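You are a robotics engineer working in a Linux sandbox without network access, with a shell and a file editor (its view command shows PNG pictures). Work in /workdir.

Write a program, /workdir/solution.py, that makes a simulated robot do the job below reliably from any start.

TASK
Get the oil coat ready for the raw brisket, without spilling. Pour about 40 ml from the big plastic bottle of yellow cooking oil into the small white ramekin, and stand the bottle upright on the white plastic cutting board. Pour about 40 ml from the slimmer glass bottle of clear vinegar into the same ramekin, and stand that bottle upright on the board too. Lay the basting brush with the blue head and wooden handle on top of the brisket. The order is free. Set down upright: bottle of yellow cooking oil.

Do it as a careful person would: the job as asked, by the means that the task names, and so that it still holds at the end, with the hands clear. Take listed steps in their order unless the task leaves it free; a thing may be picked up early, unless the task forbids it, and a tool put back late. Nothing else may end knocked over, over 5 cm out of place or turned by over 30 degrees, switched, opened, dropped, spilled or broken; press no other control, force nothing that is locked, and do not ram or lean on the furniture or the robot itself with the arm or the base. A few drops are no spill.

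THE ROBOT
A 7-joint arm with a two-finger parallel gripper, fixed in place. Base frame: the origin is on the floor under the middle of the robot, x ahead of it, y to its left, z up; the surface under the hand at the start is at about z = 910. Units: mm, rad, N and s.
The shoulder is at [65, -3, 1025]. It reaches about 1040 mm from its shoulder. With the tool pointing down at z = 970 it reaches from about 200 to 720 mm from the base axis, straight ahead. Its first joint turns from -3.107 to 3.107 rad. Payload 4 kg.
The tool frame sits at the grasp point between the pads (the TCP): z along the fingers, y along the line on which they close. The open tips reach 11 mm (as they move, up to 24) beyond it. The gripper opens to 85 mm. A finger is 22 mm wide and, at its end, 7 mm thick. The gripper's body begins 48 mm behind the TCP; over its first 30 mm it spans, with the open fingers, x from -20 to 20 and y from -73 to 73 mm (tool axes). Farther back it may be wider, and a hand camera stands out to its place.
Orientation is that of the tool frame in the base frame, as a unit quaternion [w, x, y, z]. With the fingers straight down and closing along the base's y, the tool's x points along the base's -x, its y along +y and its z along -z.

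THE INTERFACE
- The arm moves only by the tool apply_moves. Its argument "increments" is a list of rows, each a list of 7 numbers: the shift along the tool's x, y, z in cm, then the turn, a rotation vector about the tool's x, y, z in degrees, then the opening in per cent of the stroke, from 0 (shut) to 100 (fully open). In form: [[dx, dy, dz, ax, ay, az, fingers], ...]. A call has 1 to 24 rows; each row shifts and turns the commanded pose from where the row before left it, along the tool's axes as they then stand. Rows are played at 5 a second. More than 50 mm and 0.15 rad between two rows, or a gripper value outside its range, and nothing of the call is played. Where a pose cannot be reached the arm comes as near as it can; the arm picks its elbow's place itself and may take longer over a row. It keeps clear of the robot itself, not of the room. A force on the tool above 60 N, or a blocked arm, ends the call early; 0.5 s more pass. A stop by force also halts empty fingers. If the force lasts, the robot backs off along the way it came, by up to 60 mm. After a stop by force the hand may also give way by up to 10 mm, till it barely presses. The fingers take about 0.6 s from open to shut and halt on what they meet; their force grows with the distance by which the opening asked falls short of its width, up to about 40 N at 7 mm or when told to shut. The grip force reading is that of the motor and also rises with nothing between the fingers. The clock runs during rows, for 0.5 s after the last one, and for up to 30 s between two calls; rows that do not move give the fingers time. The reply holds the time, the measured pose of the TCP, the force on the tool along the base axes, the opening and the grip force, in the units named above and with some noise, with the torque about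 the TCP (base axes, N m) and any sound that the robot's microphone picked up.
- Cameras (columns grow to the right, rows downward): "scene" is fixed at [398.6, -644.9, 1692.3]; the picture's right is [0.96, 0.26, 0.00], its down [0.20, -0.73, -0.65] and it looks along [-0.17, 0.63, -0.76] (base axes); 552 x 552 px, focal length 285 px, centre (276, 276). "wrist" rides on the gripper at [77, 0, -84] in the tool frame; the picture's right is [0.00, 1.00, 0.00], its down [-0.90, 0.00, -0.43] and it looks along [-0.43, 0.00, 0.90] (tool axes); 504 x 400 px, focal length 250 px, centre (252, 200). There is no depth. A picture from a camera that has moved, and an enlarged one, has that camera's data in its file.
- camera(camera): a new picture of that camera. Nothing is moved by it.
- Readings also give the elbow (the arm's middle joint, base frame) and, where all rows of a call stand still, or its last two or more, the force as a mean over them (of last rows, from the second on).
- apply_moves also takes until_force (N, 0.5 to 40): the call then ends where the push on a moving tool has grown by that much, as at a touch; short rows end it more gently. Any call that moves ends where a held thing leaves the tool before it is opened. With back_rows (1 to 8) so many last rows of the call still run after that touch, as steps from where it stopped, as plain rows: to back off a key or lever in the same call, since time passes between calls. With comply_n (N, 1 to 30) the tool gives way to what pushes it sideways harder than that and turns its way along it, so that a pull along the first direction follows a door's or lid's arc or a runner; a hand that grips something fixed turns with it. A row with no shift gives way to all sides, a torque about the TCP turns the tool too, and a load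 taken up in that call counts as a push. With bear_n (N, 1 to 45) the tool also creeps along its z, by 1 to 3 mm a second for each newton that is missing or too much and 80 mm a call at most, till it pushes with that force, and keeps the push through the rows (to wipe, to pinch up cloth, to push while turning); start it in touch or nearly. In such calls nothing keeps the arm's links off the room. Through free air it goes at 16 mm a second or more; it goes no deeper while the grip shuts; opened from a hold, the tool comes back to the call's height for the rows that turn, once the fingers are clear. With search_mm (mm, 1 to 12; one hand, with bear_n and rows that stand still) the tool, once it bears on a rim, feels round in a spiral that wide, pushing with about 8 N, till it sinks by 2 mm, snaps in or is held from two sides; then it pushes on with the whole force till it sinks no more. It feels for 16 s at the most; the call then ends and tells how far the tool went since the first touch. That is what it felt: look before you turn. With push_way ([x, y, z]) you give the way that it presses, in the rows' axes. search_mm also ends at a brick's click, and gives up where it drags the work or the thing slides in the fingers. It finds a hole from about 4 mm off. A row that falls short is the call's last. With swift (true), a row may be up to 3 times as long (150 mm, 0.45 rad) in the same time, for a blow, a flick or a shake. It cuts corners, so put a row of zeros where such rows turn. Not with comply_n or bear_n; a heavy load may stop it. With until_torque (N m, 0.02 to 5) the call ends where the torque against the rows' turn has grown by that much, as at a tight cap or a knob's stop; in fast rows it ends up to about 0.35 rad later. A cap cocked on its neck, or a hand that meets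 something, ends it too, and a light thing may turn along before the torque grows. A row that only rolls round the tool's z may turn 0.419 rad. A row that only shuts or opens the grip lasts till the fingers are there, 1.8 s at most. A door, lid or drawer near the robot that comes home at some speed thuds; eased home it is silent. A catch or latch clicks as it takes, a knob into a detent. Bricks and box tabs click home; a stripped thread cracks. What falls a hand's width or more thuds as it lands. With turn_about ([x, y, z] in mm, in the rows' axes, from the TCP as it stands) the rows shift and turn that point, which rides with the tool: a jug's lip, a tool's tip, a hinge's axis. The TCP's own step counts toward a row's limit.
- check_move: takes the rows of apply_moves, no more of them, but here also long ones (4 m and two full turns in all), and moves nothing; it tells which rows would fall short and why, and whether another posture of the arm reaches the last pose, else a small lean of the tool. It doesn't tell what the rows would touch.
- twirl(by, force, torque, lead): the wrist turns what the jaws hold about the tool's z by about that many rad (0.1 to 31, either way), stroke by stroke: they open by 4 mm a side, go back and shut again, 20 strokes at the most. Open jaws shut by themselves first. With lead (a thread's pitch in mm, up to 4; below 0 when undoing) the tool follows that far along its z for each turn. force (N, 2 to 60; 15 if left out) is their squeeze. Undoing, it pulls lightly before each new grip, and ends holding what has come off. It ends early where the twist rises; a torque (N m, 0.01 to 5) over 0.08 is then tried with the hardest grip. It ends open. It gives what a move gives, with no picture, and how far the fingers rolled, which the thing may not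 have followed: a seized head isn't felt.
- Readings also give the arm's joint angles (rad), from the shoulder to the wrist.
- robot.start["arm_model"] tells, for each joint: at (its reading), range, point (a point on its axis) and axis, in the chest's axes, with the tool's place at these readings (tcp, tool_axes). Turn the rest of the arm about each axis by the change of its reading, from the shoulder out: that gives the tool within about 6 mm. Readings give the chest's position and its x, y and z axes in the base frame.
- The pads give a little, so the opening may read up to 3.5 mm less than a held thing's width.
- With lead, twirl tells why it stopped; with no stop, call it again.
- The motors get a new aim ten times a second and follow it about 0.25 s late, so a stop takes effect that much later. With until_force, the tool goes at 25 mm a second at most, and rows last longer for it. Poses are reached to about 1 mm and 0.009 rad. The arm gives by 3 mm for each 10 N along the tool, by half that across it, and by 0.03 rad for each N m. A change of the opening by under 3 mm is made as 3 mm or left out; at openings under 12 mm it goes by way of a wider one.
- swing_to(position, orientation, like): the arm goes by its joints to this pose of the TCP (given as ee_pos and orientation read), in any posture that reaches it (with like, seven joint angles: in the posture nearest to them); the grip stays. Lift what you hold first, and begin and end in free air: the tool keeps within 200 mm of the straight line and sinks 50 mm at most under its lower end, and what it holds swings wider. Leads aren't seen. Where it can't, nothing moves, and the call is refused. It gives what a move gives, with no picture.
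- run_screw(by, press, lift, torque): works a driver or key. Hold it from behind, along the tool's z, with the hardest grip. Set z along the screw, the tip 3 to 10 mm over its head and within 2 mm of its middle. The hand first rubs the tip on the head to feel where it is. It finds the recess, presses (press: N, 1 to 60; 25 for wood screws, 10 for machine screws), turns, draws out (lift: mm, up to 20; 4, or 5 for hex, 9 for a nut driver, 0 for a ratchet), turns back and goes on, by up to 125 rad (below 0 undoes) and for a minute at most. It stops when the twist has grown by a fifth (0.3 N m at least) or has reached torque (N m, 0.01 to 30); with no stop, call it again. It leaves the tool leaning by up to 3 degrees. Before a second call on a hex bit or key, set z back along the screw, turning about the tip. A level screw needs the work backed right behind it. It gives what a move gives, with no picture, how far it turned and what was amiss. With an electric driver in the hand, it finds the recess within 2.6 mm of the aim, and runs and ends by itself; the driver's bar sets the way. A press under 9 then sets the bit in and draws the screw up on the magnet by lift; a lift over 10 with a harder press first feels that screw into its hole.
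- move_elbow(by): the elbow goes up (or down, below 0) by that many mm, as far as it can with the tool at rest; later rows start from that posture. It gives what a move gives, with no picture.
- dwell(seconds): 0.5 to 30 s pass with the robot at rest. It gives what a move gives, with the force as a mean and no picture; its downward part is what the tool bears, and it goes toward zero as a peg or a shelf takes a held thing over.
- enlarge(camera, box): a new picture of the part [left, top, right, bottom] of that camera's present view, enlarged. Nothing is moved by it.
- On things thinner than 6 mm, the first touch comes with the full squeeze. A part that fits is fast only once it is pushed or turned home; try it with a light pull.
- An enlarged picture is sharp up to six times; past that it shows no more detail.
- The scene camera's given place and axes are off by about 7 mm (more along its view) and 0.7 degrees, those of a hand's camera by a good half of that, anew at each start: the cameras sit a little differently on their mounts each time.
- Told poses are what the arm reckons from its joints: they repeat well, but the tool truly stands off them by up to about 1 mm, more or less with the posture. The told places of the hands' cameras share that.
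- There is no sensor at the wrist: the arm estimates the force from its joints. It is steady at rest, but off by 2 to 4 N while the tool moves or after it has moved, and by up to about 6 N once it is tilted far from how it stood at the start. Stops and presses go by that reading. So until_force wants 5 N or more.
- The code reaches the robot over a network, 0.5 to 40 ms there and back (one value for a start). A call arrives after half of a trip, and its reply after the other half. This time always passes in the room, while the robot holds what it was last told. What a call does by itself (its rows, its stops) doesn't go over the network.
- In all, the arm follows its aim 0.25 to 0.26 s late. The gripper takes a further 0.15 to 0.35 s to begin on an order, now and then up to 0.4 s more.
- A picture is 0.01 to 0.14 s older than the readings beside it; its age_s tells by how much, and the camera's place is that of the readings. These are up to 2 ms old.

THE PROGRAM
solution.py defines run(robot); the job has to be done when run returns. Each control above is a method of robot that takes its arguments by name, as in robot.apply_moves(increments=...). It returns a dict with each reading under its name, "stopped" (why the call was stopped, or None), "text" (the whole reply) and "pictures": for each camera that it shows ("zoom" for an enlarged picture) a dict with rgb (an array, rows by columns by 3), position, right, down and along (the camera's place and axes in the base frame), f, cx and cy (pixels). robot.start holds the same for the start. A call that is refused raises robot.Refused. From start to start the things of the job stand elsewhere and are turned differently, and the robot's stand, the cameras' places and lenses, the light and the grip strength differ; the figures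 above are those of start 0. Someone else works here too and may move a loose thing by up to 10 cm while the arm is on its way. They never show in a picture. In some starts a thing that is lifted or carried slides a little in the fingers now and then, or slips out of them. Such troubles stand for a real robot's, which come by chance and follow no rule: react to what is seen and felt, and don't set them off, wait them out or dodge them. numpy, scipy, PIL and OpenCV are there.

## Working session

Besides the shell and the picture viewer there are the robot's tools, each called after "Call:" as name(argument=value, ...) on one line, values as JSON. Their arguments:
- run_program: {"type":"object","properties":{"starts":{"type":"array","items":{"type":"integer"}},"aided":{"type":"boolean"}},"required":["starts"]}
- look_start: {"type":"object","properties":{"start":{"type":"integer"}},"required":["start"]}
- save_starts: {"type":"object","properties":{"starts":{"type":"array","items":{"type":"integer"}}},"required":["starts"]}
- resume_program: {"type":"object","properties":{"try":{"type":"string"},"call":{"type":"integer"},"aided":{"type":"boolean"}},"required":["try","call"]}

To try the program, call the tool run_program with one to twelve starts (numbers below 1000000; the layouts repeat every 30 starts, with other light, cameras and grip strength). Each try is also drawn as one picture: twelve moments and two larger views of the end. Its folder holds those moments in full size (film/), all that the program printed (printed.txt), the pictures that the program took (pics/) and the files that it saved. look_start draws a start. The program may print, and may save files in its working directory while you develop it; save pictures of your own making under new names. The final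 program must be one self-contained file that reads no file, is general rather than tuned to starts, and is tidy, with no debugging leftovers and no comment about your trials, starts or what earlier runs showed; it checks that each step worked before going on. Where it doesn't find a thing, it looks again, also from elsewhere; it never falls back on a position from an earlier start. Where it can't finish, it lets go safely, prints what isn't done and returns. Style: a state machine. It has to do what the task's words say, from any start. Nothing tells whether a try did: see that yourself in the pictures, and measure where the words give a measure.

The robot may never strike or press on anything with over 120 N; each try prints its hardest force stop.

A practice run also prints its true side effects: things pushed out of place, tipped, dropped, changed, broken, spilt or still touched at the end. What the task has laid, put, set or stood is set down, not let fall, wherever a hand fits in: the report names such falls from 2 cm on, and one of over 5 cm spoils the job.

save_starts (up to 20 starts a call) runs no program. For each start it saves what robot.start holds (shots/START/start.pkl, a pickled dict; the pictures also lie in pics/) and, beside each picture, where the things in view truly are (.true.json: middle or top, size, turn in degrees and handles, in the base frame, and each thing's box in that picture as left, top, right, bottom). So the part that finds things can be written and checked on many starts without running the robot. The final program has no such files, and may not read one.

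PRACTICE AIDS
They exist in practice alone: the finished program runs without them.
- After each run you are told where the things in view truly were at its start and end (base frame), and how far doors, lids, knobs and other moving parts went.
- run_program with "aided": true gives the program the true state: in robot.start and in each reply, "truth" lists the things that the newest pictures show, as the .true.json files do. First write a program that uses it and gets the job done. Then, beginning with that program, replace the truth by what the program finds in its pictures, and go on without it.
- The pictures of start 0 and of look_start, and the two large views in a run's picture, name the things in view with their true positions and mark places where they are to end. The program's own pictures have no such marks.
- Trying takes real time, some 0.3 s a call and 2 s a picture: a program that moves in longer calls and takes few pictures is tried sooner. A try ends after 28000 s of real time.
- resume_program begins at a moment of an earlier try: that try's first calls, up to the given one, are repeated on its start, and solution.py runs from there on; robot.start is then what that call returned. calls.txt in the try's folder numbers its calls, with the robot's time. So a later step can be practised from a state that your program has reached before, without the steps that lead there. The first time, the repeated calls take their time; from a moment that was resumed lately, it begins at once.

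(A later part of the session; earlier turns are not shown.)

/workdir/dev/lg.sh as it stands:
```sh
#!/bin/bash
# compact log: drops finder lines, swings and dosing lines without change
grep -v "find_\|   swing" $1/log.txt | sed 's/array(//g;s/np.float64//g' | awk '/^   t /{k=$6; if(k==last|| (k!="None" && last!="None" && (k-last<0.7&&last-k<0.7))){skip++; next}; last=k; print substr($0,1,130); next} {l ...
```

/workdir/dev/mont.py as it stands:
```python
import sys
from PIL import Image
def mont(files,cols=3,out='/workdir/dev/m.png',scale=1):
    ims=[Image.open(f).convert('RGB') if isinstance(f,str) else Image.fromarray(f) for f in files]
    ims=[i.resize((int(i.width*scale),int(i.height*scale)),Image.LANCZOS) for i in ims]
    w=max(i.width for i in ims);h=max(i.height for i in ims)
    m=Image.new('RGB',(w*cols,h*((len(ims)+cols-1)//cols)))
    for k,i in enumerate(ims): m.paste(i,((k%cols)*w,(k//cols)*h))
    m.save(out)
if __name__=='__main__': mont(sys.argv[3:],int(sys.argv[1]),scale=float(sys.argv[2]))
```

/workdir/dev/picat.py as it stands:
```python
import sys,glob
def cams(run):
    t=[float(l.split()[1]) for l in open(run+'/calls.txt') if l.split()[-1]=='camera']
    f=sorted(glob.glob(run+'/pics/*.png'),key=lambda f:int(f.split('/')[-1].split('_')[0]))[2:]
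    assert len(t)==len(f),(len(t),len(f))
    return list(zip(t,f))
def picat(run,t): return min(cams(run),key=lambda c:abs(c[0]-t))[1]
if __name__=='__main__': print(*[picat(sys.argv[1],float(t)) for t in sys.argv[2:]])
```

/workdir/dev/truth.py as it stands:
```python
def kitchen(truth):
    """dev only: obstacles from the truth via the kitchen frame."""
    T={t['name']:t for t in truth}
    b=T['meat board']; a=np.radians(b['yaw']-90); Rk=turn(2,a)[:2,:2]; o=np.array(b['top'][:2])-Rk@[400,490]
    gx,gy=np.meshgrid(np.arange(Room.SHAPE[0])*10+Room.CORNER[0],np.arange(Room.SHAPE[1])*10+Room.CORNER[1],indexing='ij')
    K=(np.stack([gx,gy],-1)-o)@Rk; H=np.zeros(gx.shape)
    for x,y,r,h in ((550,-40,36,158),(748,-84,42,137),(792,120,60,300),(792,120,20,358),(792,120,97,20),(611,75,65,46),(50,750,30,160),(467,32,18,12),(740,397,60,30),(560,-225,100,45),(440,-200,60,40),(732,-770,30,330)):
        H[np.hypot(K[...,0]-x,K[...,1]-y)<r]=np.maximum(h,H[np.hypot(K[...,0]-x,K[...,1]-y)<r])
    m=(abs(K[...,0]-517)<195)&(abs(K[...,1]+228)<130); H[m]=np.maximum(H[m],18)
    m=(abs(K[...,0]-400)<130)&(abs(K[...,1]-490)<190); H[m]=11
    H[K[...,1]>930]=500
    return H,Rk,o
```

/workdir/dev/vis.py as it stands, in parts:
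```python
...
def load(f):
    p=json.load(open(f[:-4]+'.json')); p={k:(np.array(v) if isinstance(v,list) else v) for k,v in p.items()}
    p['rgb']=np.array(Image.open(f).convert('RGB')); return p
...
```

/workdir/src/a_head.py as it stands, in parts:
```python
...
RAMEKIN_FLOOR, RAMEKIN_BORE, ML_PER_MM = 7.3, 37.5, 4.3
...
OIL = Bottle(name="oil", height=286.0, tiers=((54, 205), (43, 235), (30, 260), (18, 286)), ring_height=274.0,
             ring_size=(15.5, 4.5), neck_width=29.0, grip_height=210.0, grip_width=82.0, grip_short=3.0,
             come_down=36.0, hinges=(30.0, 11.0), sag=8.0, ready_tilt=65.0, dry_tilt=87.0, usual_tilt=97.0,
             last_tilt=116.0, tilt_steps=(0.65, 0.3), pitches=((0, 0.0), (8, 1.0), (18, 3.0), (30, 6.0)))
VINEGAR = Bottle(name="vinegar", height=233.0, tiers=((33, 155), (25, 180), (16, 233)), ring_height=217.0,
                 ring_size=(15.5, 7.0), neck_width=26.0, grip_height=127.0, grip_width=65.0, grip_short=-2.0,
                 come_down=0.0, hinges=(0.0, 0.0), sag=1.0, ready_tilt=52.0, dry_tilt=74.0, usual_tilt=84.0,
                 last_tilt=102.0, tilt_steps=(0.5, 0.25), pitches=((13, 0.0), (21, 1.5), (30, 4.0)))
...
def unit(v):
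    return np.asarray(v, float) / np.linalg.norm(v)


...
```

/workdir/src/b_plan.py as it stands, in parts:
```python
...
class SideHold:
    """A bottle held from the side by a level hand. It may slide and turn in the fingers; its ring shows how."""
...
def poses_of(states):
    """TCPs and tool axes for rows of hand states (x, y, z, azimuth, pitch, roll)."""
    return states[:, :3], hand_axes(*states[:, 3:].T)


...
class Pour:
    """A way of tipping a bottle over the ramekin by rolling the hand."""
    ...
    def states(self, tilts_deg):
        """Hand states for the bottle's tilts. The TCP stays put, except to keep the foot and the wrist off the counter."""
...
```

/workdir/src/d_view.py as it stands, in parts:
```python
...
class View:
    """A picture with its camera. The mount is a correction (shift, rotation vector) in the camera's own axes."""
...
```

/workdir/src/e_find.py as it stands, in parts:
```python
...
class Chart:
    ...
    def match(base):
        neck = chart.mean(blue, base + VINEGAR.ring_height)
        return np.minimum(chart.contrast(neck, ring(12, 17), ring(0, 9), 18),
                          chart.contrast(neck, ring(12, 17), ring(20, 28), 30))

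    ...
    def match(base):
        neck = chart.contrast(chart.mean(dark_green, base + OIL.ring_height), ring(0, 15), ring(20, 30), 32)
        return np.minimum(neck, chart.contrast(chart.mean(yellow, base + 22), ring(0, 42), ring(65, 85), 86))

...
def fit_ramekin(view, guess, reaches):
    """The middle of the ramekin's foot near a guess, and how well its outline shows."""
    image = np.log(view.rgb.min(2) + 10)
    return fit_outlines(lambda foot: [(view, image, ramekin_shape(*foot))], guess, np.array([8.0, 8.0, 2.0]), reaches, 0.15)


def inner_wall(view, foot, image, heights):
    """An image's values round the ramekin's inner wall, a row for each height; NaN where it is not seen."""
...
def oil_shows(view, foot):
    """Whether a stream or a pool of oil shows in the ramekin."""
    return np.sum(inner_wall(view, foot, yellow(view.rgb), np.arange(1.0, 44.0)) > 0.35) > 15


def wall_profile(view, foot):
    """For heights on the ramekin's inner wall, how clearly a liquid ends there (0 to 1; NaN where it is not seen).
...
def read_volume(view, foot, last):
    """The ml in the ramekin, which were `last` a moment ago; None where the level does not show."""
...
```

View /workdir/dev/m1.png

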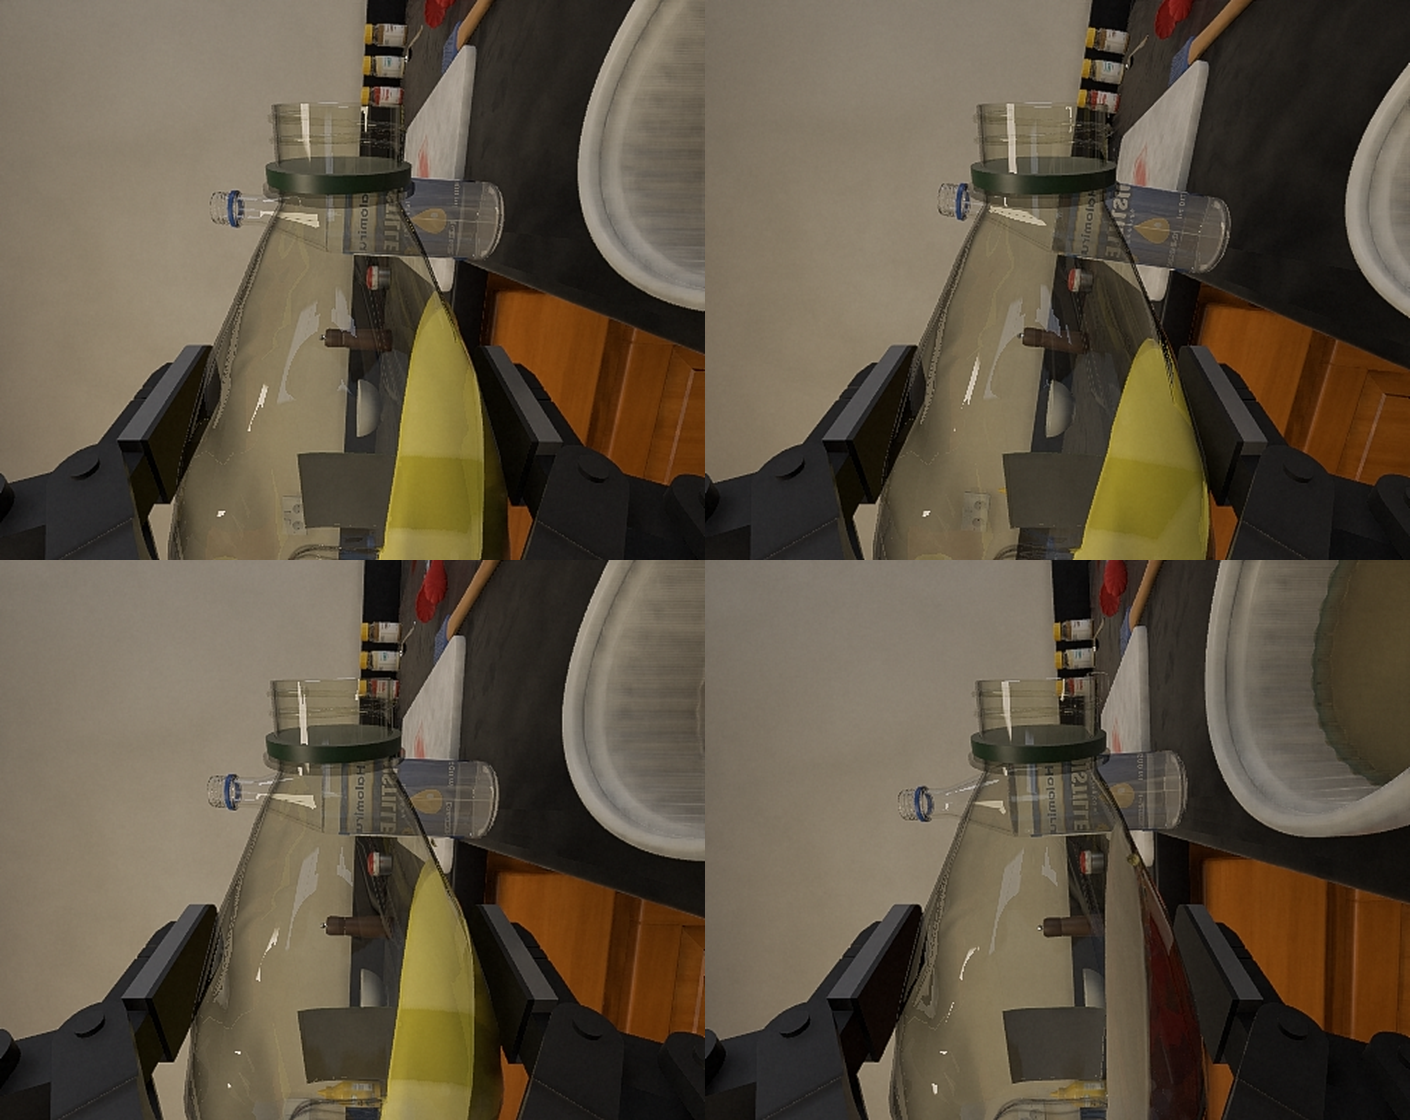

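View /workdir/dev/m.png

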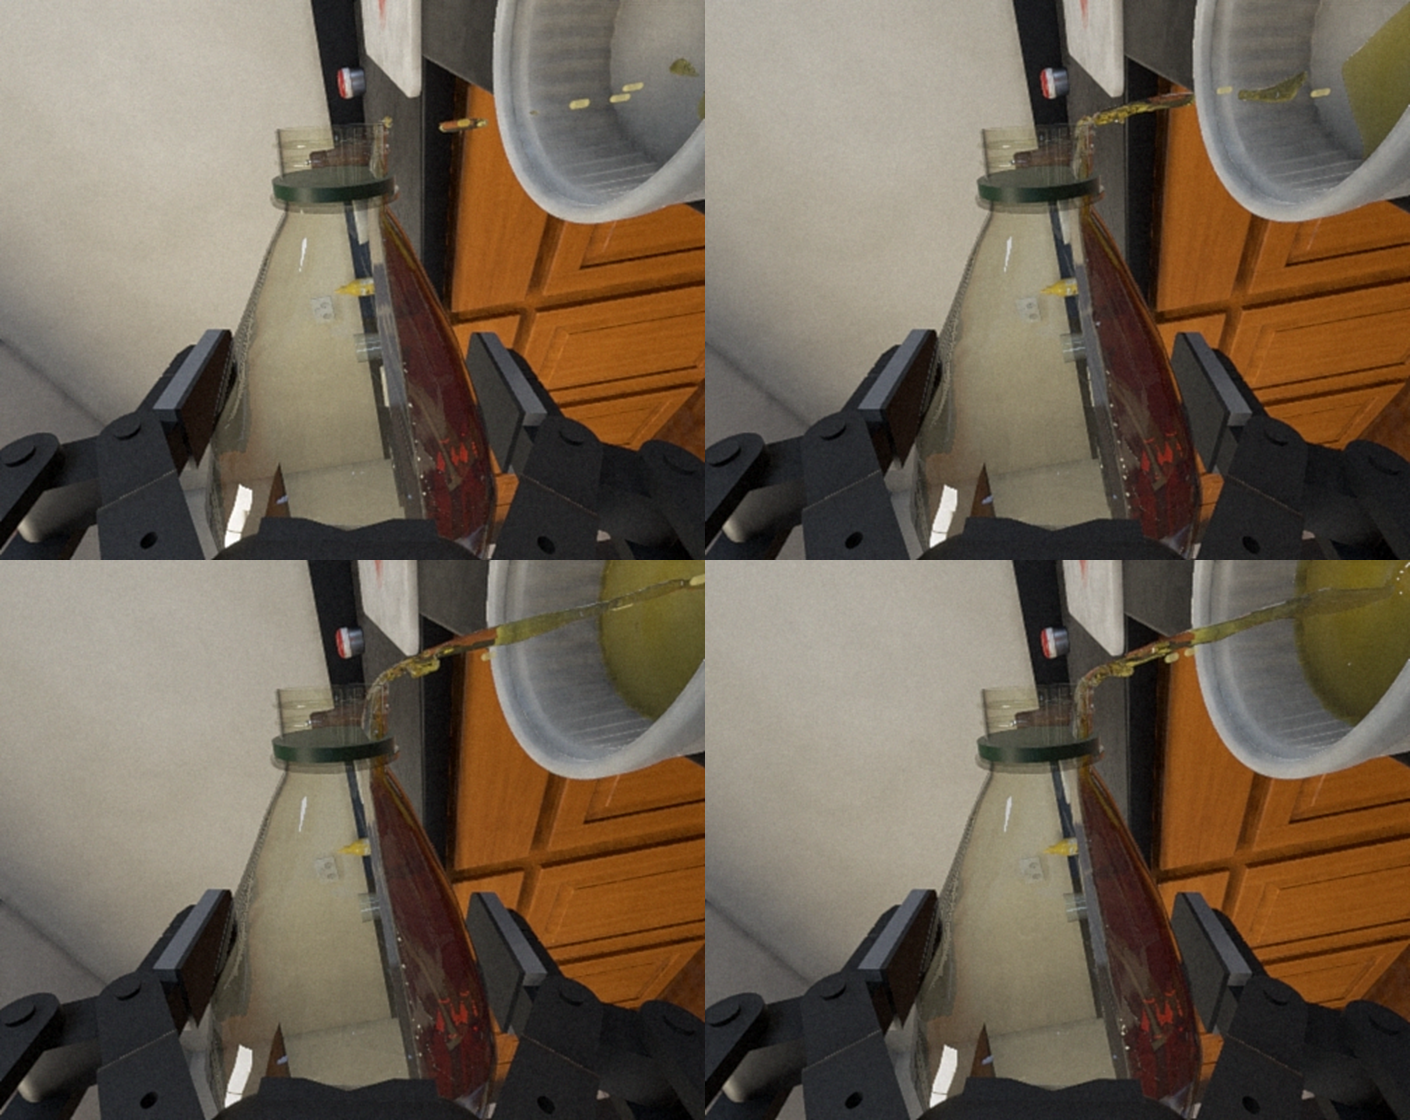

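```bash
cd /workdir; cat dev/vis.py; cat > dev/t43.py <<'P'
exec(open('/workdir/dev/vis.py').read())
from picat import cams
for run in sys.argv[1:]:
    try: D=pickle.load(open(run+'/looks.pkl','rb')); C=cams(run)
    except Exception as e: continue
    out=[]; last=0; n=0
    for d,(t,f) in zip(D,C):
        if d['state']=='pour' and d['bottle']=='oil' and abs(d['axes'][2,0])<0.35:
            v=View(load(f),d['mount'],d['balance']); foot,ag=fit_ramekin(v,d['ramekin'],(5,2)); r=read_volume(v,foot,last); last=last if r is None else r
            im=np.log(v.rgb+5)@np.float32([0,1,-1])
            w=inner_wall(v,foot,im,np.arange(1.0,44.0)); w=w-np.nanmedian(w[25:]); 
            vis=np.isfinite(inner_wall(v,foot,im,np.array([RAMEKIN_FLOOR+15/4.3]))).sum()
            out.append('%d/%d/%d%s%s'%((w>0.15).sum(),(w>0.25).sum(),(w>0.35).sum(),'*'*int(oil_shows(v,foot)),'' if r==0 else ':-' if r is None else ':%.0f'%r))
            if n==0: v0=vis
            n+=1
            if last>15: break
    if n: print(run[5:],'f',round(v.f),'vis',v0,'|',out[0],'..',' '.join(out[-7:]))
P
python3 dev/t43.py runs/030* runs/029* runs/028* runs/027* 2>&1 | grep -v Warn
```

```text
import sys,pickle,json,time,glob,os
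from PIL import Image
for f in ('src/a_head.py','src/b_plan.py','src/c_arm.py','src/d_view.py','src/e_find.py','src/f_job.py','dev/truth.py'):
    if os.path.exists('/workdir/'+f): exec(compile(open('/workdir/'+f).read(),f,'exec'))
sys.path.insert(0,'/workdir/dev'); from mont import mont
np.set_printoptions(precision=2,suppress=True,linewidth=200)
def load(f):
    p=json.load(open(f[:-4]+'.json')); p={k:(np.array(v) if isinstance(v,list) else v) for k,v in p.items()}
    p['rgb']=np.array(Image.open(f).convert('RGB')); return p
def truth_of(s): return {t['name']:t for t in json.load(open(f'/workdir/shots/{s%30}/pics/000_scene.true.json'))['things']}
def u8(x): return np.clip(np.nan_to_num(x),0,255).astype(np.uint8)
DBG={}
RUNS={int(r.split('start')[1]):r for r in sorted(glob.glob('/workdir/runs/01[67]_start*'))}; RUNS=dict(sorted(RUNS.items()))
def survey_pics(s): return [load(f) for f in sorted(glob.glob(RUNS[s]+'/pics/*wrist.png'))[1:17]]
NM={'oil':'bottle of cooking oil','vinegar':'bottle of vinegar','ramekin':'rub bowl','brush':'basting brush','brisket':'raw beef brisket','board':'meat board'}
030_start300 f 250 vis 35 | 0/0/0 .. 18/0/0 26/0/0 13/0/0 17/0/0 222/182/166* 316/271/229* 826/779/746*:19
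030_start301 f 250 vis 78 | 0/0/0 .. 0/0/0:14 0/0/0:13 0/0/0:14 36/24/3:13 47/33/23:14 213/161/81:14 278/207/88:24
030_start303 f 250 vis 73 | 0/0/0 .. 1/0/0 4/0/0 6/0/0 2/0/0 106/86/66* 338/286/250* 644/624/593*:17
030_start306 f 250 vis 81 | 0/0/0 .. 2/0/0 2/0/0 193/175/158* 183/157/127* 536/480/444* 656/618/583*:13 751/712/677*:26
030_start307 f 250 vis 69 | 0/0/0 .. 5/0/0 1/0/0 1/0/0 166/132/111* 126/99/79* 381/331/295* 718/650/624*:16
030_start309 f 250 vis 38 | 0/0/0 .. 0/0/0 0/0/0 0/0/0 127/114/108* 416/389/351* 530/513/491*:12 598/576/557*:18
030_start310 f 250 vis 74 | 0/0/0 .. 0/0/0 0/0/0 0/0/0 0/0/0 11/6/3 183/168/154*:14 214/200/182*:16
030_start315 f 250 vis 80 | 0/0/0 .. 0/0/0 0/0/0 0/0/0 0/0/0 58/34/21 229/207/190*:14 615/554/489*:20
030_start317 f 250 vis 54 | 0/0/0 .. 11/3/1:13 0/0/0:11 21/15/8:12 26/22/17:13 344/295/208:14 533/449/310*:11 630/549/374:23
030_start320 f 250 vis 64 | 2/0/0 .. 2/0/0 4/0/0 3/0/0 4/0/0 12/5/2 213/188/159* 583/535/507*:16
030_start321 f 250 vis 87 | 0/0/0 .. 0/0/0 3/0/0 0/0/0 67/38/4 161/118/69 731/668/618*:14 856/811/760:28
030_start327 f 250 vis 94 | 0/0/0 .. 1/0/0 0/0/0 96/72/55* 140/101/85* 312/258/231* 528/474/470*:15 685/638/583*:21
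029_start11 f 250 vis 73 | 0/0/0 .. 0/0/0 0/0/0 0/0/0 0/0/0 19/4/0 321/296/254*:9 498/453/418*:16
029_start14 f 250 vis 65 | 2/0/0 .. 1/0/0:14 3/0/0:14 4/0/0:13 2/0/0:13 0/0/0:14 3/0/0:15 5/0/0:15
029_start16 f 250 vis 47 | 0/0/0 .. 0/0/0 0/0/0 0/0/0 45/23/15 98/72/48 231/196/168*:13 1030/956/844*:18
029_start28 f 250 vis 63 | 0/0/0 .. 0/0/0 0/0/0 0/0/0 188/139/109*:8 571/460/359*:10 628/518/440*:15 667/539/398*:20
029_start4 f 250 vis 62 | 0/0/0 .. 0/0/0 0/0/0 0/0/0 0/0/0 114/93/75 271/236/209* 465/450/432*:18
029_start8 f 250 vis 56 | 0/0/0 .. 0/0/0 0/0/0 0/0/0 0/0/0 0/0/0 0/0/0 429/286/42:39
028_start14 f 250 vis 86 | 0/0/0 .. 0/0/0 0/0/0 0/0/0 77/37/22 177/149/136*:12 361/299/268*:11 677/642/589*:20
028_start19 f 250 vis 67 | 0/0/0 .. 0/0/0 0/0/0 0/0/0 82/61/41 180/158/143* 272/255/229* 918/882/861*:22
028_start2 f 250 vis 59 | 0/0/0 .. 0/0/0 0/0/0 0/0/0 0/0/0 0/0/0 117/76/62 770/712/641*:17
028_start22 f 250 vis 83 | 0/0/0 .. 0/0/0 0/0/0 0/0/0 60/32/18 249/211/180*:11 482/412/343*:11 729/649/547*:16
028_start4 f 250 vis 71 | 0/0/0 .. 0/0/0 0/0/0 93/71/38* 163/124/86* 91/67/42* 272/225/190* 601/570/539*:17
028_start8 f 250 vis 53 | 0/0/0 .. 0/0/0 0/0/0 0/0/0 105/88/73*:14 193/162/122*:13 602/546/491*:15 697/645/573*:21
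```

```bash
cd /workdir; dev/lg.sh runs/029_start8 150 | sed -n 1,40p; cat > dev/t44.py <<'P'
exec(open('/workdir/dev/vis.py').read())
from picat import cams
run=sys.argv[1]; D=pickle.load(open(run+'/looks.pkl','rb')); C=cams(run)
for d,(t,f) in zip(D,C):
    if d['state']=='pour' and abs(d['axes'][2,0])<0.35 and float(sys.argv[2])<t<float(sys.argv[3]):
        v=View(load(f),d['mount'],d['balance']); foot,ag=fit_ramekin(v,d['ramekin'],(5,2))
        print(t,v.f,d['mount'],foot,np.isfinite(inner_wall(v,foot,v.valid,RAMEKIN_FLOOR+np.array([0,8,15,25,40])/4.3)).sum(1))
P
python3 dev/t44.py runs/030_start309 90 103;python3 dev/t44.py runs/030_start309 370 390
```

```text
== survey 0.0 cpu 1
   mount [0.2 2.1 4.7] [0.3 2.4 1. ] 0.81
   errors ('board', [1.6, 0.4])) ('ramekin', [ 1.3, -0.5])) ('oil', [ 1.5, -1.7])) ('vinegar', [ 2.5, -0.5])) ('brush', [3., 1.])) brisket ([ 490.9, -
== choose 36.2 cpu 10
   pour az [-50.   0.] 1 100.0 gap [19.6] legs 4 cpu 0.1
   grip oil -0.0 70.0 least 4.0 cpu 0.7
== grasp 36.2 cpu 22
   ring [ 0.  -0.6  3.3] 0.71 vs truth [0.  1.4 2.3]
   ring [-0.1  0.7 -0. ] 0.54 vs truth [0.  2.2 2.3]
   ring [-0.7 -0.1 -0. ] 0.68 vs truth [0.  1.7 2.3]
   touch [ 427.3  209.6 1129. ] [0.8 0.5 2.7]
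   touch [ 427.8  209.1 1123.3] [0.3 0.9 1. ]
   fingers 0 gap 83.2 tcp [ 427.7  209.5 1124.3] t 81.0
   ring [6.5 2.  8. ] 0.33 vs truth [ 12.    2.2 -25.8]
   ring [6.  2.3 6.5] 0.36 vs truth [  8.4   2.5 -21.6]
   ring [5.3 2.6 5. ] 0.39 vs truth [  5.4   2.6 -17.1]
   ring [4.4 2.7 3.6] 0.43 vs truth [  3.    2.7 -12.3]
   ring [3.4 2.8 2.4] 0.49 vs truth [ 1.2  2.7 -7.4]
   ring [2.1 2.8 1.3] 0.57 vs truth [ 0.2  2.7 -2.2]
   ring [0.7 2.9 0.3] 0.66 vs truth [0.  2.7 2.9]
   ring [-0.7  3.2 -0.3] 0.58 vs truth [0.7 2.9 8.2]
   hold ring [59.3  0.   3. ] like 0.9 upright [-0. -0.] bias [0.3 2.7 1. ] gap 83.2 tilt 0.0 true ([-71.4,  -0. ,   1.1]), 0) t 82.8
== pour 82.8 cpu 22
   pour az [-50.   0.] 1 100.0 gap [18.5] legs 4 cpu 0.1
   ring [  3.2 -13.8   3.6] 0.23 vs truth [108.8  54.2  24.7]
   ring [  2.  -15.1   1.9] 0.25 vs truth [105.9  52.7  21.7]
   ring [  0.7 -16.1   0.4] 0.27 vs truth [103.4  51.4  18.7]
   ring [ -0.9 -17.   -0.9] 0.29 vs truth [101.   49.9  15.6]
   ring [ -2.7 -17.8  -2.1] 0.3 vs truth [98.7 48.5 12.4]
   ring [ -4.9 -18.3  -3. ] 0.3 vs truth [96.6 47.1  9.2]
   ring [ -7.2 -18.5  -3.5] 0.31 vs truth [94.8 45.7  6.1]
   ring [ -9.4 -18.5  -3.6] 0.27 vs truth [93.4 44.5  3.2]
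   hold ring [ 51.8 -15.9   2.5] like 0.08 upright [ 0.4 11. ] bias [0.3 2.7 1. ] gap 79.5 tilt 53.26 true ([-77.4,  11.1,  -5.7]), 53) t 92.3
   ring [ 2.8 -5.   3.1] 0.29 vs truth [146.8  -3.6  46.1]
   ring [ 1.8 -4.9  1.6] 0.31 vs truth [144.8  -1.7  40.6]
   ring [ 0.5 -4.9  0.1] 0.33 vs truth [142.8   0.2  34.5]
   ring [-1.  -4.8 -1.3] 0.36 vs truth [140.7   2.   28. ]
   ring [-2.9 -5.1 -2.5] 0.39 vs truth [138.3   3.9  21.1]
   ring [-5.  -5.  -3.4] 0.42 vs truth [135.8   5.7  13.9]
   ring [-7.3 -4.5 -3.9] 0.41 vs truth [133.2   7.4   6.8]
95.6 249.5 [ 2.73  0.46  8.06 -0.    0.   -0.  ] [428.44  42.41 911.66] [18 30 38 46 56]
97.3 249.5 [ 2.73  0.46  8.06 -0.    0.   -0.  ] [428.35  42.33 911.73] [ 0  0 16 31 46]
98.1 249.5 [ 2.73  0.46  8.06 -0.    0.   -0.  ] [428.26  42.46 911.74] [ 0  0 14 30 44]
98.9 249.5 [ 2.73  0.46  8.06 -0.    0.   -0.  ] [428.26  42.37 911.83] [ 0  0 14 30 44]
101.9 249.5 [ 2.73  0.46  8.06 -0.    0.   -0.  ] [428.28  43.11 911.13] [0 0 0 0 0]
102.7 249.5 [ 2.73  0.46  8.06 -0.    0.   -0.  ] [428.28  43.03 911.2 ] [0 0 0 0 0]
380.0 249.5 [ 3.32  1.81  7.69 -0.01  0.01  0.  ] [427.34  42.58 910.92] [37 45 50 57 67]
381.6 249.5 [ 3.32  1.81  7.69 -0.01  0.01  0.  ] [427.45  42.41 911.23] [28 37 43 51 62]
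382.4 249.5 [ 3.32  1.81  7.69 -0.01  0.01  0.  ] [427.64  42.31 911.34] [43 50 54 62 70]
383.3 249.5 [ 3.32  1.81  7.69 -0.01  0.01  0.  ] [427.36  42.29 911.3 ] [53 58 63 69 76]
384.1 249.5 [ 3.32  1.81  7.69 -0.01  0.01  0.  ] [427.44  42.1  911.3 ] [57 63 67 72 74]
384.9 249.5 [ 3.32  1.81  7.69 -0.01  0.01  0.  ] [427.45  42.73 910.87] [65 68 70 71 73]
385.8 249.5 [ 3.32  1.81  7.69 -0.01  0.01  0.  ] [427.4   41.75 911.41] [63 64 66 68 70]
386.6 249.5 [ 3.32  1.81  7.69 -0.01  0.01  0.  ] [427.51  41.71 911.49] [61 63 64 65 68]
387.4 249.5 [ 3.32  1.81  7.69 -0.01  0.01  0.  ] [427.42  41.73 911.51] [60 62 63 64 68]
388.2 249.5 [ 3.32  1.81  7.69 -0.01  0.01  0.  ] [427.53  41.98 911.38] [58 59 61 62 65]
389.1 249.5 [ 3.32  1.81  7.69 -0.01  0.01  0.  ] [427.31  41.94 911.65] [57 58 60 61 65]
389.9 249.5 [ 3.32  1.81  7.69 -0.01  0.01  0.  ] [427.41  41.91 911.47] [54 55 56 58 62]
```

```bash
cd /workdir; cat > dev/t45.py <<'P'
exec(open('/workdir/dev/vis.py').read())
tg=np.array([500.,0,910])
for mount in (np.zeros(6),np.array([2.7,.5,8,0,0.003,0]),np.array([2.7,.5,8,0,-0.008,0]),np.array([-3,.5,8,0,-0.008,0]),np.array([-3,.5,8,0,0.008,0])):
  print(mount)
  for b,ps in ((OIL,(0,2,4,6,8)),(VINEGAR,(13,17))):
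    for h in (100,112):
      out=[]
      for p in ps:
        hold=SideHold(b)
        pour=Pour(hold,tg,0.,np.radians(p+(h-100)/3),1,h); o=[]
        for tilt in (b.dry_tilt,b.usual_tilt-5,b.usual_tilt):
          tcp,ax=poses_of(pour.states([tilt])); tcp,ax=tcp[0],ax[0]
          pic=dict(rgb=np.zeros((400,504,3)),f=250,cx=252,cy=200,position=tcp+ax@[77,0,-84],right=ax@[0,1,0],down=ax@unit([-.9,0,-.43]),along=ax@unit([-.43,0,.9]))
          v=View(pic,mount); w=inner_wall(v,tg,np.ones((400,504),np.float32),np.array([7.3 if b is OIL else 16]))
          o.append(int(np.isfinite(w).sum()))
        out.append('%d:%s'%(p,o))
      print('  ',b.name,h,*out)
P
python3 dev/t45.py; grep -n " ml \|!!\|== " runs/029_start8/log.txt | cut -c1-130 | sed -n 1,60p
```

```text
[0. 0. 0. 0. 0. 0.]
   oil 100 0:[10, 61, 48] 2:[37, 64, 51] 4:[52, 66, 54] 6:[64, 68, 57] 8:[73, 70, 60]
   oil 112 0:[0, 70, 59] 2:[30, 72, 61] 4:[48, 74, 63] 6:[61, 75, 64] 8:[71, 77, 66]
   vinegar 100 13:[64, 55, 45] 17:[66, 56, 47]
   vinegar 112 13:[68, 61, 51] 17:[74, 63, 53]
[2.7 0.5 8.  0.  0.  0. ]
   oil 100 0:[0, 56, 44] 2:[0, 59, 47] 4:[30, 61, 49] 6:[47, 62, 51] 8:[59, 65, 54]
   oil 112 0:[0, 57, 52] 2:[0, 62, 55] 4:[24, 67, 57] 6:[44, 70, 59] 8:[59, 70, 61]
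   vinegar 100 13:[56, 47, 37] 17:[58, 49, 40]
   vinegar 112 13:[60, 53, 44] 17:[65, 55, 45]
[ 2.7   0.5   8.    0.   -0.01  0.  ]
   oil 100 0:[0, 57, 44] 2:[18, 59, 47] 4:[40, 61, 50] 6:[54, 63, 52] 8:[65, 65, 54]
   oil 112 0:[0, 60, 54] 2:[0, 66, 56] 4:[36, 68, 57] 6:[52, 70, 59] 8:[65, 71, 61]
   vinegar 100 13:[57, 47, 38] 17:[59, 49, 40]
   vinegar 112 13:[63, 54, 44] 17:[66, 56, 45]
[-3.    0.5   8.    0.   -0.01  0.  ]
   oil 100 0:[0, 58, 48] 2:[0, 61, 51] 4:[0, 63, 53] 6:[35, 66, 56] 8:[51, 67, 58]
   oil 112 0:[0, 48, 48] 2:[0, 59, 54] 4:[0, 65, 59] 6:[34, 69, 61] 8:[51, 73, 63]
   vinegar 100 13:[53, 47, 39] 17:[59, 49, 41]
   vinegar 112 13:[56, 54, 44] 17:[66, 55, 47]
[-3.    0.5   8.    0.    0.01  0.  ]
   oil 100 0:[0, 51, 47] 2:[0, 59, 50] 4:[0, 62, 52] 6:[15, 65, 55] 8:[39, 67, 57]
   oil 112 0:[0, 36, 43] 2:[0, 51, 49] 4:[0, 60, 55] 6:[8, 64, 59] 8:[37, 69, 62]
   vinegar 100 13:[49, 46, 38] 17:[58, 48, 40]
   vinegar 112 13:[53, 52, 43] 17:[63, 53, 46]
1:== survey 0.0 cpu 1
31:== choose 36.2 cpu 10
34:== grasp 36.2 cpu 22
51:== pour 82.8 cpu 22
72:   t 103.0 tilt 86.73 ml 0.0 peak 0.51 gap 76.0 like 0.08 ram [-0.8  1.8  0.9] 0.95
73:   t 103.8 tilt 87.64 ml 0.0 peak 0.46 gap 76.0 like 0.89 ram [-0.9  1.9  0.9] 0.96
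74:   t 104.7 tilt 88.52 ml 0.0 peak 0.48 gap 76.0 like 0.89 ram [-0.9  1.8  0.7] 0.96
75:   t 105.4 tilt 88.87 ml 0.0 peak 0.48 gap 76.0 like 0.89 ram [-0.9  2.1  0.8] 0.95
76:   t 106.2 tilt 89.36 ml 0.0 peak 0.46 gap 76.0 like 0.88 ram [-0.9  2.   0.8] 0.94
77:   t 107.1 tilt 90.26 ml 0.0 peak 0.5 gap 76.0 like 0.89 ram [-0.9  2.   1. ] 0.96
78:   t 107.9 tilt 90.83 ml 0.0 peak 0.54 gap 76.0 like 0.88 ram [-0.9  1.9  0.9] 0.94
79:   t 108.7 tilt 91.52 ml 0.0 peak 0.55 gap 76.0 like 0.87 ram [-0.7  2.   0.5] 0.95
80:   t 109.5 tilt 91.85 ml 0.0 peak 0.5 gap 76.0 like 0.87 ram [-0.6  2.   0.6] 0.98
81:   t 110.3 tilt 92.61 ml 0.0 peak 0.58 gap 76.0 like 0.87 ram [-0.5  2.   0.8] 0.97
82:   t 111.1 tilt 93.64 ml 0.0 peak 0.53 gap 76.0 like 0.86 ram [-0.9  2.1  0.6] 0.96
83:   t 111.9 tilt 93.99 ml 0.0 peak 0.54 gap 76.0 like 0.87 ram [-0.7  1.9  0.5] 0.97
84:   t 112.7 tilt 94.42 ml 0.0 peak 0.59 gap 76.0 like 0.87 ram [-0.8  2.3  0.6] 0.97
85:   t 113.5 tilt 95.38 ml 0.0 peak 0.62 gap 76.0 like 0.86 ram [-0.5  1.9  0.6] 0.96
86:   t 114.3 tilt 95.79 ml 0.0 peak 0.62 gap 76.0 like 0.86 ram [-1.2  2.1  0.5] 0.97
87:   t 115.1 tilt 96.62 ml 0.0 peak 0.61 gap 76.0 like 0.85 ram [-1.   2.4  0.5] 0.96
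88:   t 115.9 tilt 97.16 ml 10.38 peak 0.72 gap 76.0 like 0.86 ram [-0.6  1.9  0.4] 0.97
89:   t 116.7 tilt 97.23 ml 10.76 peak 0.71 gap 76.0 like 0.84 ram [-0.9  1.9  0.3] 0.94
90:   t 117.5 tilt 97.21 ml 10.59 peak 0.69 gap 76.0 like 0.82 ram [-0.9  1.9  0.3] 0.97
91:   t 118.3 tilt 97.7 ml 13.35 peak 0.62 gap 76.0 like 0.83 ram [-0.8  2.3  0.4] 0.97
92:   t 119.1 tilt 97.7 ml 17.12 peak 0.71 gap 76.0 like 0.83 ram [-0.9  2.3  0.4] 0.95
93:   t 119.9 tilt 97.72 ml 18.55 peak 0.73 gap 76.0 like 0.82 ram [-0.9  2.3  0.5] 0.95
94:   t 120.7 tilt 97.72 ml 23.82 peak 0.83 gap 76.0 like 0.83 ram [-0.9  2.3  0.5] 0.96
95:   t 121.5 tilt 97.72 ml 25.51 peak 0.9 gap 76.0 like 0.83 ram [-1.   2.3  0.5] 0.95
96:   t 122.2 tilt 97.72 ml 30.11 peak 0.68 gap 76.0 like 0.83 ram [-1.   2.3  0.5] 0.96
97:   t 123.1 tilt 97.72 ml 31.95 peak 0.84 gap 76.0 like 0.83 ram [-0.8  2.3  0.5] 0.96
98:   t 123.9 tilt 97.72 ml 35.96 peak 0.91 gap 76.0 like 0.83 ram [-1.   2.3  0.5] 0.96
99:   t 127.3 tilt 92.68 ml 39.04 peak 1.0 gap 76.0 like 0.83 ram [-0.6  1.9  0.6] 0.98
100:   t 128.1 tilt 92.68 ml 39.08 peak 1.0 gap 76.0 like 0.86 ram [-0.6  1.9  0.6] 0.98
101:   t 128.9 tilt 92.68 ml 39.14 peak 1.0 gap 76.0 like 0.87 ram [-0.6  1.9  0.6] 0.98
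102:== stand 131.7 cpu 26
119:== choose 155.8 cpu 27
122:== grasp 155.8 cpu 33
137:== pour 176.6 cpu 33
158:   t 197.2 tilt 73.92 ml None peak 0.12 gap 64.1 like 0.52 ram [-0.6  1.9  1.6] 1.0
159:   t 198.1 tilt 73.92 ml None peak 0.13 gap 64.1 like 0.95 ram [-0.6  2.   1.7] 1.0
160:   t 198.8 tilt 73.92 ml None peak 0.12 gap 64.1 like 0.95 ram [-0.7  1.9  1.7] 1.0
161:   t 199.7 tilt 73.92 ml None peak 0.13 gap 64.1 like 0.95 ram [-0.6  2.   1.6] 1.0
162:   t 200.4 tilt 73.92 ml None peak 0.13 gap 64.1 like 0.95 ram [-0.6  2.   1.6] 1.0
163:   t 201.2 tilt 73.92 ml None peak 0.12 gap 64.1 like 0.95 ram [-0.7  2.   1.7] 1.0
164:   t 202.0 tilt 73.92 ml None peak 0.13 gap 64.1 like 0.95 ram [-0.6  2.   1.6] 1.0
165:   t 202.8 tilt 73.92 ml None peak 0.13 gap 64.1 like 0.95 ram [-0.6  2.   1.6] 1.0
166:!! pour Trouble('the level in the ramekin cannot be read') 205.6
167:== recover 205.6 cpu 35
168:== stand 205.6 cpu 35
176:== survey 227.1 cpu 36
206:== choose 269.4 cpu 44
209:== grasp 269.4 cpu 55
224:== pour 308.8 cpu 56
237:   t 327.4 tilt 74.4 ml 38.15 peak 0.74 gap 63.2 like 0.44 ram [-1.3  2.9  3.1] 1.0
238:   t 328.2 tilt 74.31 ml 38.16 peak 0.75 gap 63.2 like 0.98 ram [-1.2  2.8  3. ] 1.0
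239:   t 328.9 tilt 74.31 ml 38.06 peak 0.74 gap 63.2 like 0.97 ram [-1.2  2.8  3.1] 1.0
240:   t 329.8 tilt 74.31 ml 38.23 peak 0.74 gap 63.2 like 0.98 ram [-1.2  2.9  3.1] 1.0
241:   t 330.6 tilt 74.31 ml 38.15 peak 0.74 gap 63.2 like 0.98 ram [-1.2  2.8  3.1] 1.0
242:   t 331.4 tilt 74.91 ml 37.74 peak 0.74 gap 63.2 like 0.98 ram [-1.2  2.9  3. ] 1.0
243:   t 332.1 tilt 75.38 ml 37.73 peak 0.79 gap 63.2 like 0.98 ram [-1.4  2.9  2.9] 1.0
```

```bash
cd /workdir; cat > dev/t45.py <<'P'
exec(open('/workdir/dev/vis.py').read())
tg=np.array([500.,0,910])
for mount in (np.zeros(6),np.array([2.7,.5,8,0,0.003,0]),np.array([-3,.5,8,0,0.008,0])):
  print(mount)
  b=OIL
  for h in (100,112,124):
      out=[]
      hold=SideHold(b)
      pour=Pour(hold,tg,0.,np.radians((h-100)/3),1,h); o=[]
      for tilt in (87,88,89,90,91,92,94):
          tcp,ax=poses_of(pour.states([tilt])); tcp,ax=tcp[0],ax[0]
          pic=dict(rgb=np.zeros((400,504,3)),f=250,cx=252,cy=200,position=tcp+ax@[77,0,-84],right=ax@[0,1,0],down=ax@unit([-.9,0,-.43]),along=ax@unit([-.43,0,.9]))
          v=View(pic,mount); hs,p=wall_profile(v,tg); 
          o.append('%d:%.0f(z%.0f)'%(tilt,4.3*(hs[np.isfinite(p)].min()-7.3),tcp[2]-910))
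      print('  ',b.name,h,*o)
P
python3 dev/t45.py; python3 dev/t22.py runs/029_start8 2>&1 | tail -1
python3 - <<'P'
import glob,re
for f in sorted(glob.glob('/workdir/runs/0[23]*/log.txt')):
    b=None; prev=None; out=[]
    for l in open(f):
        if l.startswith('== pour'): prev=None; base=None; done=False
        m=re.match(r'   t (\S+) tilt (\S+) ml (\S+)',l)
        if m and m[3]!='None':
            t,ml=float(m[2]),float(m[3])
            if base is None: base=ml
            if not done and ml>base+(14 if base<20 else 5): out.append(round(t,1)); done=True
    if out: print(f.split('/')[3],out,end='; ')
P
```

```text
[0. 0. 0. 0. 0. 0.]
   oil 100 87:7(z119) 88:-10(z116) 89:-12(z112) 90:-12(z108) 91:-12(z105) 92:-12(z101) 94:-12(z100)
   oil 112 87:17(z131) 88:1(z128) 89:-12(z124) 90:-12(z121) 91:-12(z117) 92:-12(z113) 94:-12(z112)
   oil 124 87:18(z144) 88:2(z140) 89:-12(z136) 90:-12(z133) 91:-12(z129) 92:-12(z125) 94:-12(z124)
[2.7 0.5 8.  0.  0.  0. ]
   oil 100 87:33(z119) 88:17(z116) 89:-0(z112) 90:-12(z108) 91:-12(z105) 92:-12(z101) 94:-12(z100)
   oil 112 87:45(z131) 88:29(z128) 89:12(z124) 90:-6(z121) 91:-12(z117) 92:-12(z113) 94:-12(z112)
   oil 124 87:49(z144) 88:33(z140) 89:16(z136) 90:-1(z133) 91:-12(z129) 92:-12(z125) 94:-12(z124)
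[-3.    0.5   8.    0.    0.01  0.  ]
   oil 100 87:63(z119) 88:46(z116) 89:29(z112) 90:12(z108) 91:-7(z105) 92:-12(z101) 94:-12(z100)
   oil 112 87:77(z131) 88:61(z128) 89:43(z124) 90:26(z121) 91:7(z117) 92:-11(z113) 94:-12(z112)
   oil 124 87:85(z144) 88:68(z140) 89:50(z136) 90:33(z133) 91:15(z129) 92:-3(z125) 94:-12(z124)
100:0.0 103:0.0 104:0.0 105:0.0 106:0.0 106:0.0 107:0.0 108:0.0 109:0.0 110:0.0 110:0.0 111:0.0 112:0.0 113:0.0 114:0.0 114:0.0 127:39.0 128:39.1 129:39.1 193:38.0 197:- 198:- 199:- 200:- 200:- 201:- 202:- 203:- 326:38.1 327:38.2 328:38.2 329:38.1 330:38.2 331:38.2 331:37.7 332:37.7 333:37.6 334:37.9 335:37.5 335:37.5 336:37.4 337:37.4 338:37.3 338:37.0 339:36.9 340:37.0 341:36.6 342:36.4 343:36.5 343:36.4 344:36.4 345:34.9 346:40.9 347:45.4 347:52.9 348:57.2 349:61.4 350:63.1 351:67.9 351:68.0 352:68.0 353:71.6 354:71.6 354:73.7 355:72.3 356:74.8 357:75.1 360:76.7 361:77.0 362:76.6
024_start25 [98.3]; 024_start3 [100.0, 85.3, 86.0]; 025_start19 [98.8]; 025_start2 [92.3]; 026_start13 [96.5, 83.2]; 026_start22 [95.8, 82.6]; 026_start5 [98.4, 86.0]; 028_start14 [97.5, 87.3]; 028_start19 [97.5, 87.6]; 028_start2 [95.4, 81.8]; 028_start22 [95.4, 82.3]; 028_start4 [96.2, 83.2, 82.3]; 028_start8 [96.9, 81.6]; 029_start11 [98.9, 86.4]; 029_start14 [89.8, 86.1]; 029_start16 [95.9, 85.9]; 029_start28 [96.6, 83.1]; 029_start4 [96.8, 82.6]; 029_start8 [97.7, 84.5]; 030_start300 [94.7, 81.4]; 030_start301 [96.0, 86.5]; 030_start303 [97.0, 85.5]; 030_start306 [95.7, 84.3]; 030_start307 [94.7, 81.2]; 030_start309 [97.4, 81.9]; 030_start310 [98.9, 83.3]; 030_start315 [96.1, 83.1]; 030_start317 [97.1, 82.5]; 030_start320 [97.5, 83.8]; 030_start321 [97.0, 84.6]; 030_start327 [98.9, 86.1]; 
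```

```bash
cd /workdir; python3 dev/mont.py 3 1 $(python3 dev/picat.py runs/029_start8 193 198 327); python3 dev/t44.py runs/029_start8 190 199; sed -n 137,158p runs/029_start8/log.txt | grep -v "   ring" | cut -c1-200
```

```text
193.3 249.5 [0.23 2.09 4.67 0.   0.   0.  ] [324.47  47.52 913.1 ] [53 55 57 60 62]
197.3 249.5 [0.23 2.09 4.67 0.   0.   0.  ] [325.17  46.84 911.61] [0 0 0 0 0]
198.1 249.5 [0.23 2.09 4.67 0.   0.   0.  ] [325.14  46.88 911.65] [0 0 0 0 0]
198.9 249.5 [0.23 2.09 4.67 0.   0.   0.  ] [325.09  46.83 911.73] [0 0 0 0 0]
== pour 176.6 cpu 33
   pour az [-35.  13.] 1 100.0 gap [33.9] legs 4 cpu 0.4
   hold ring [85.5  1.2 -0.8] like 0.29 upright [-0.8 -0.8] bias [0. 0. 0.] gap 64.4 tilt 52.5 true (array([-14. ,   0.3,  -3. ]), 52) t 187.6
   hold ring [ 82.3  -5.  -23. ] like 0.52 upright [14.3  3.5] bias [0. 0. 0.] gap 64.1 tilt 66.85 true (array([-13.8,   0.4,   0.3]), 67) t 193.3
   ramekin [-0.1  1.4  3.1] 1.0 vs truth [-1.5  0.5]
   t 197.2 tilt 73.92 ml None peak 0.12 gap 64.1 like 0.52 ram [-0.6  1.9  1.6] 1.0
```

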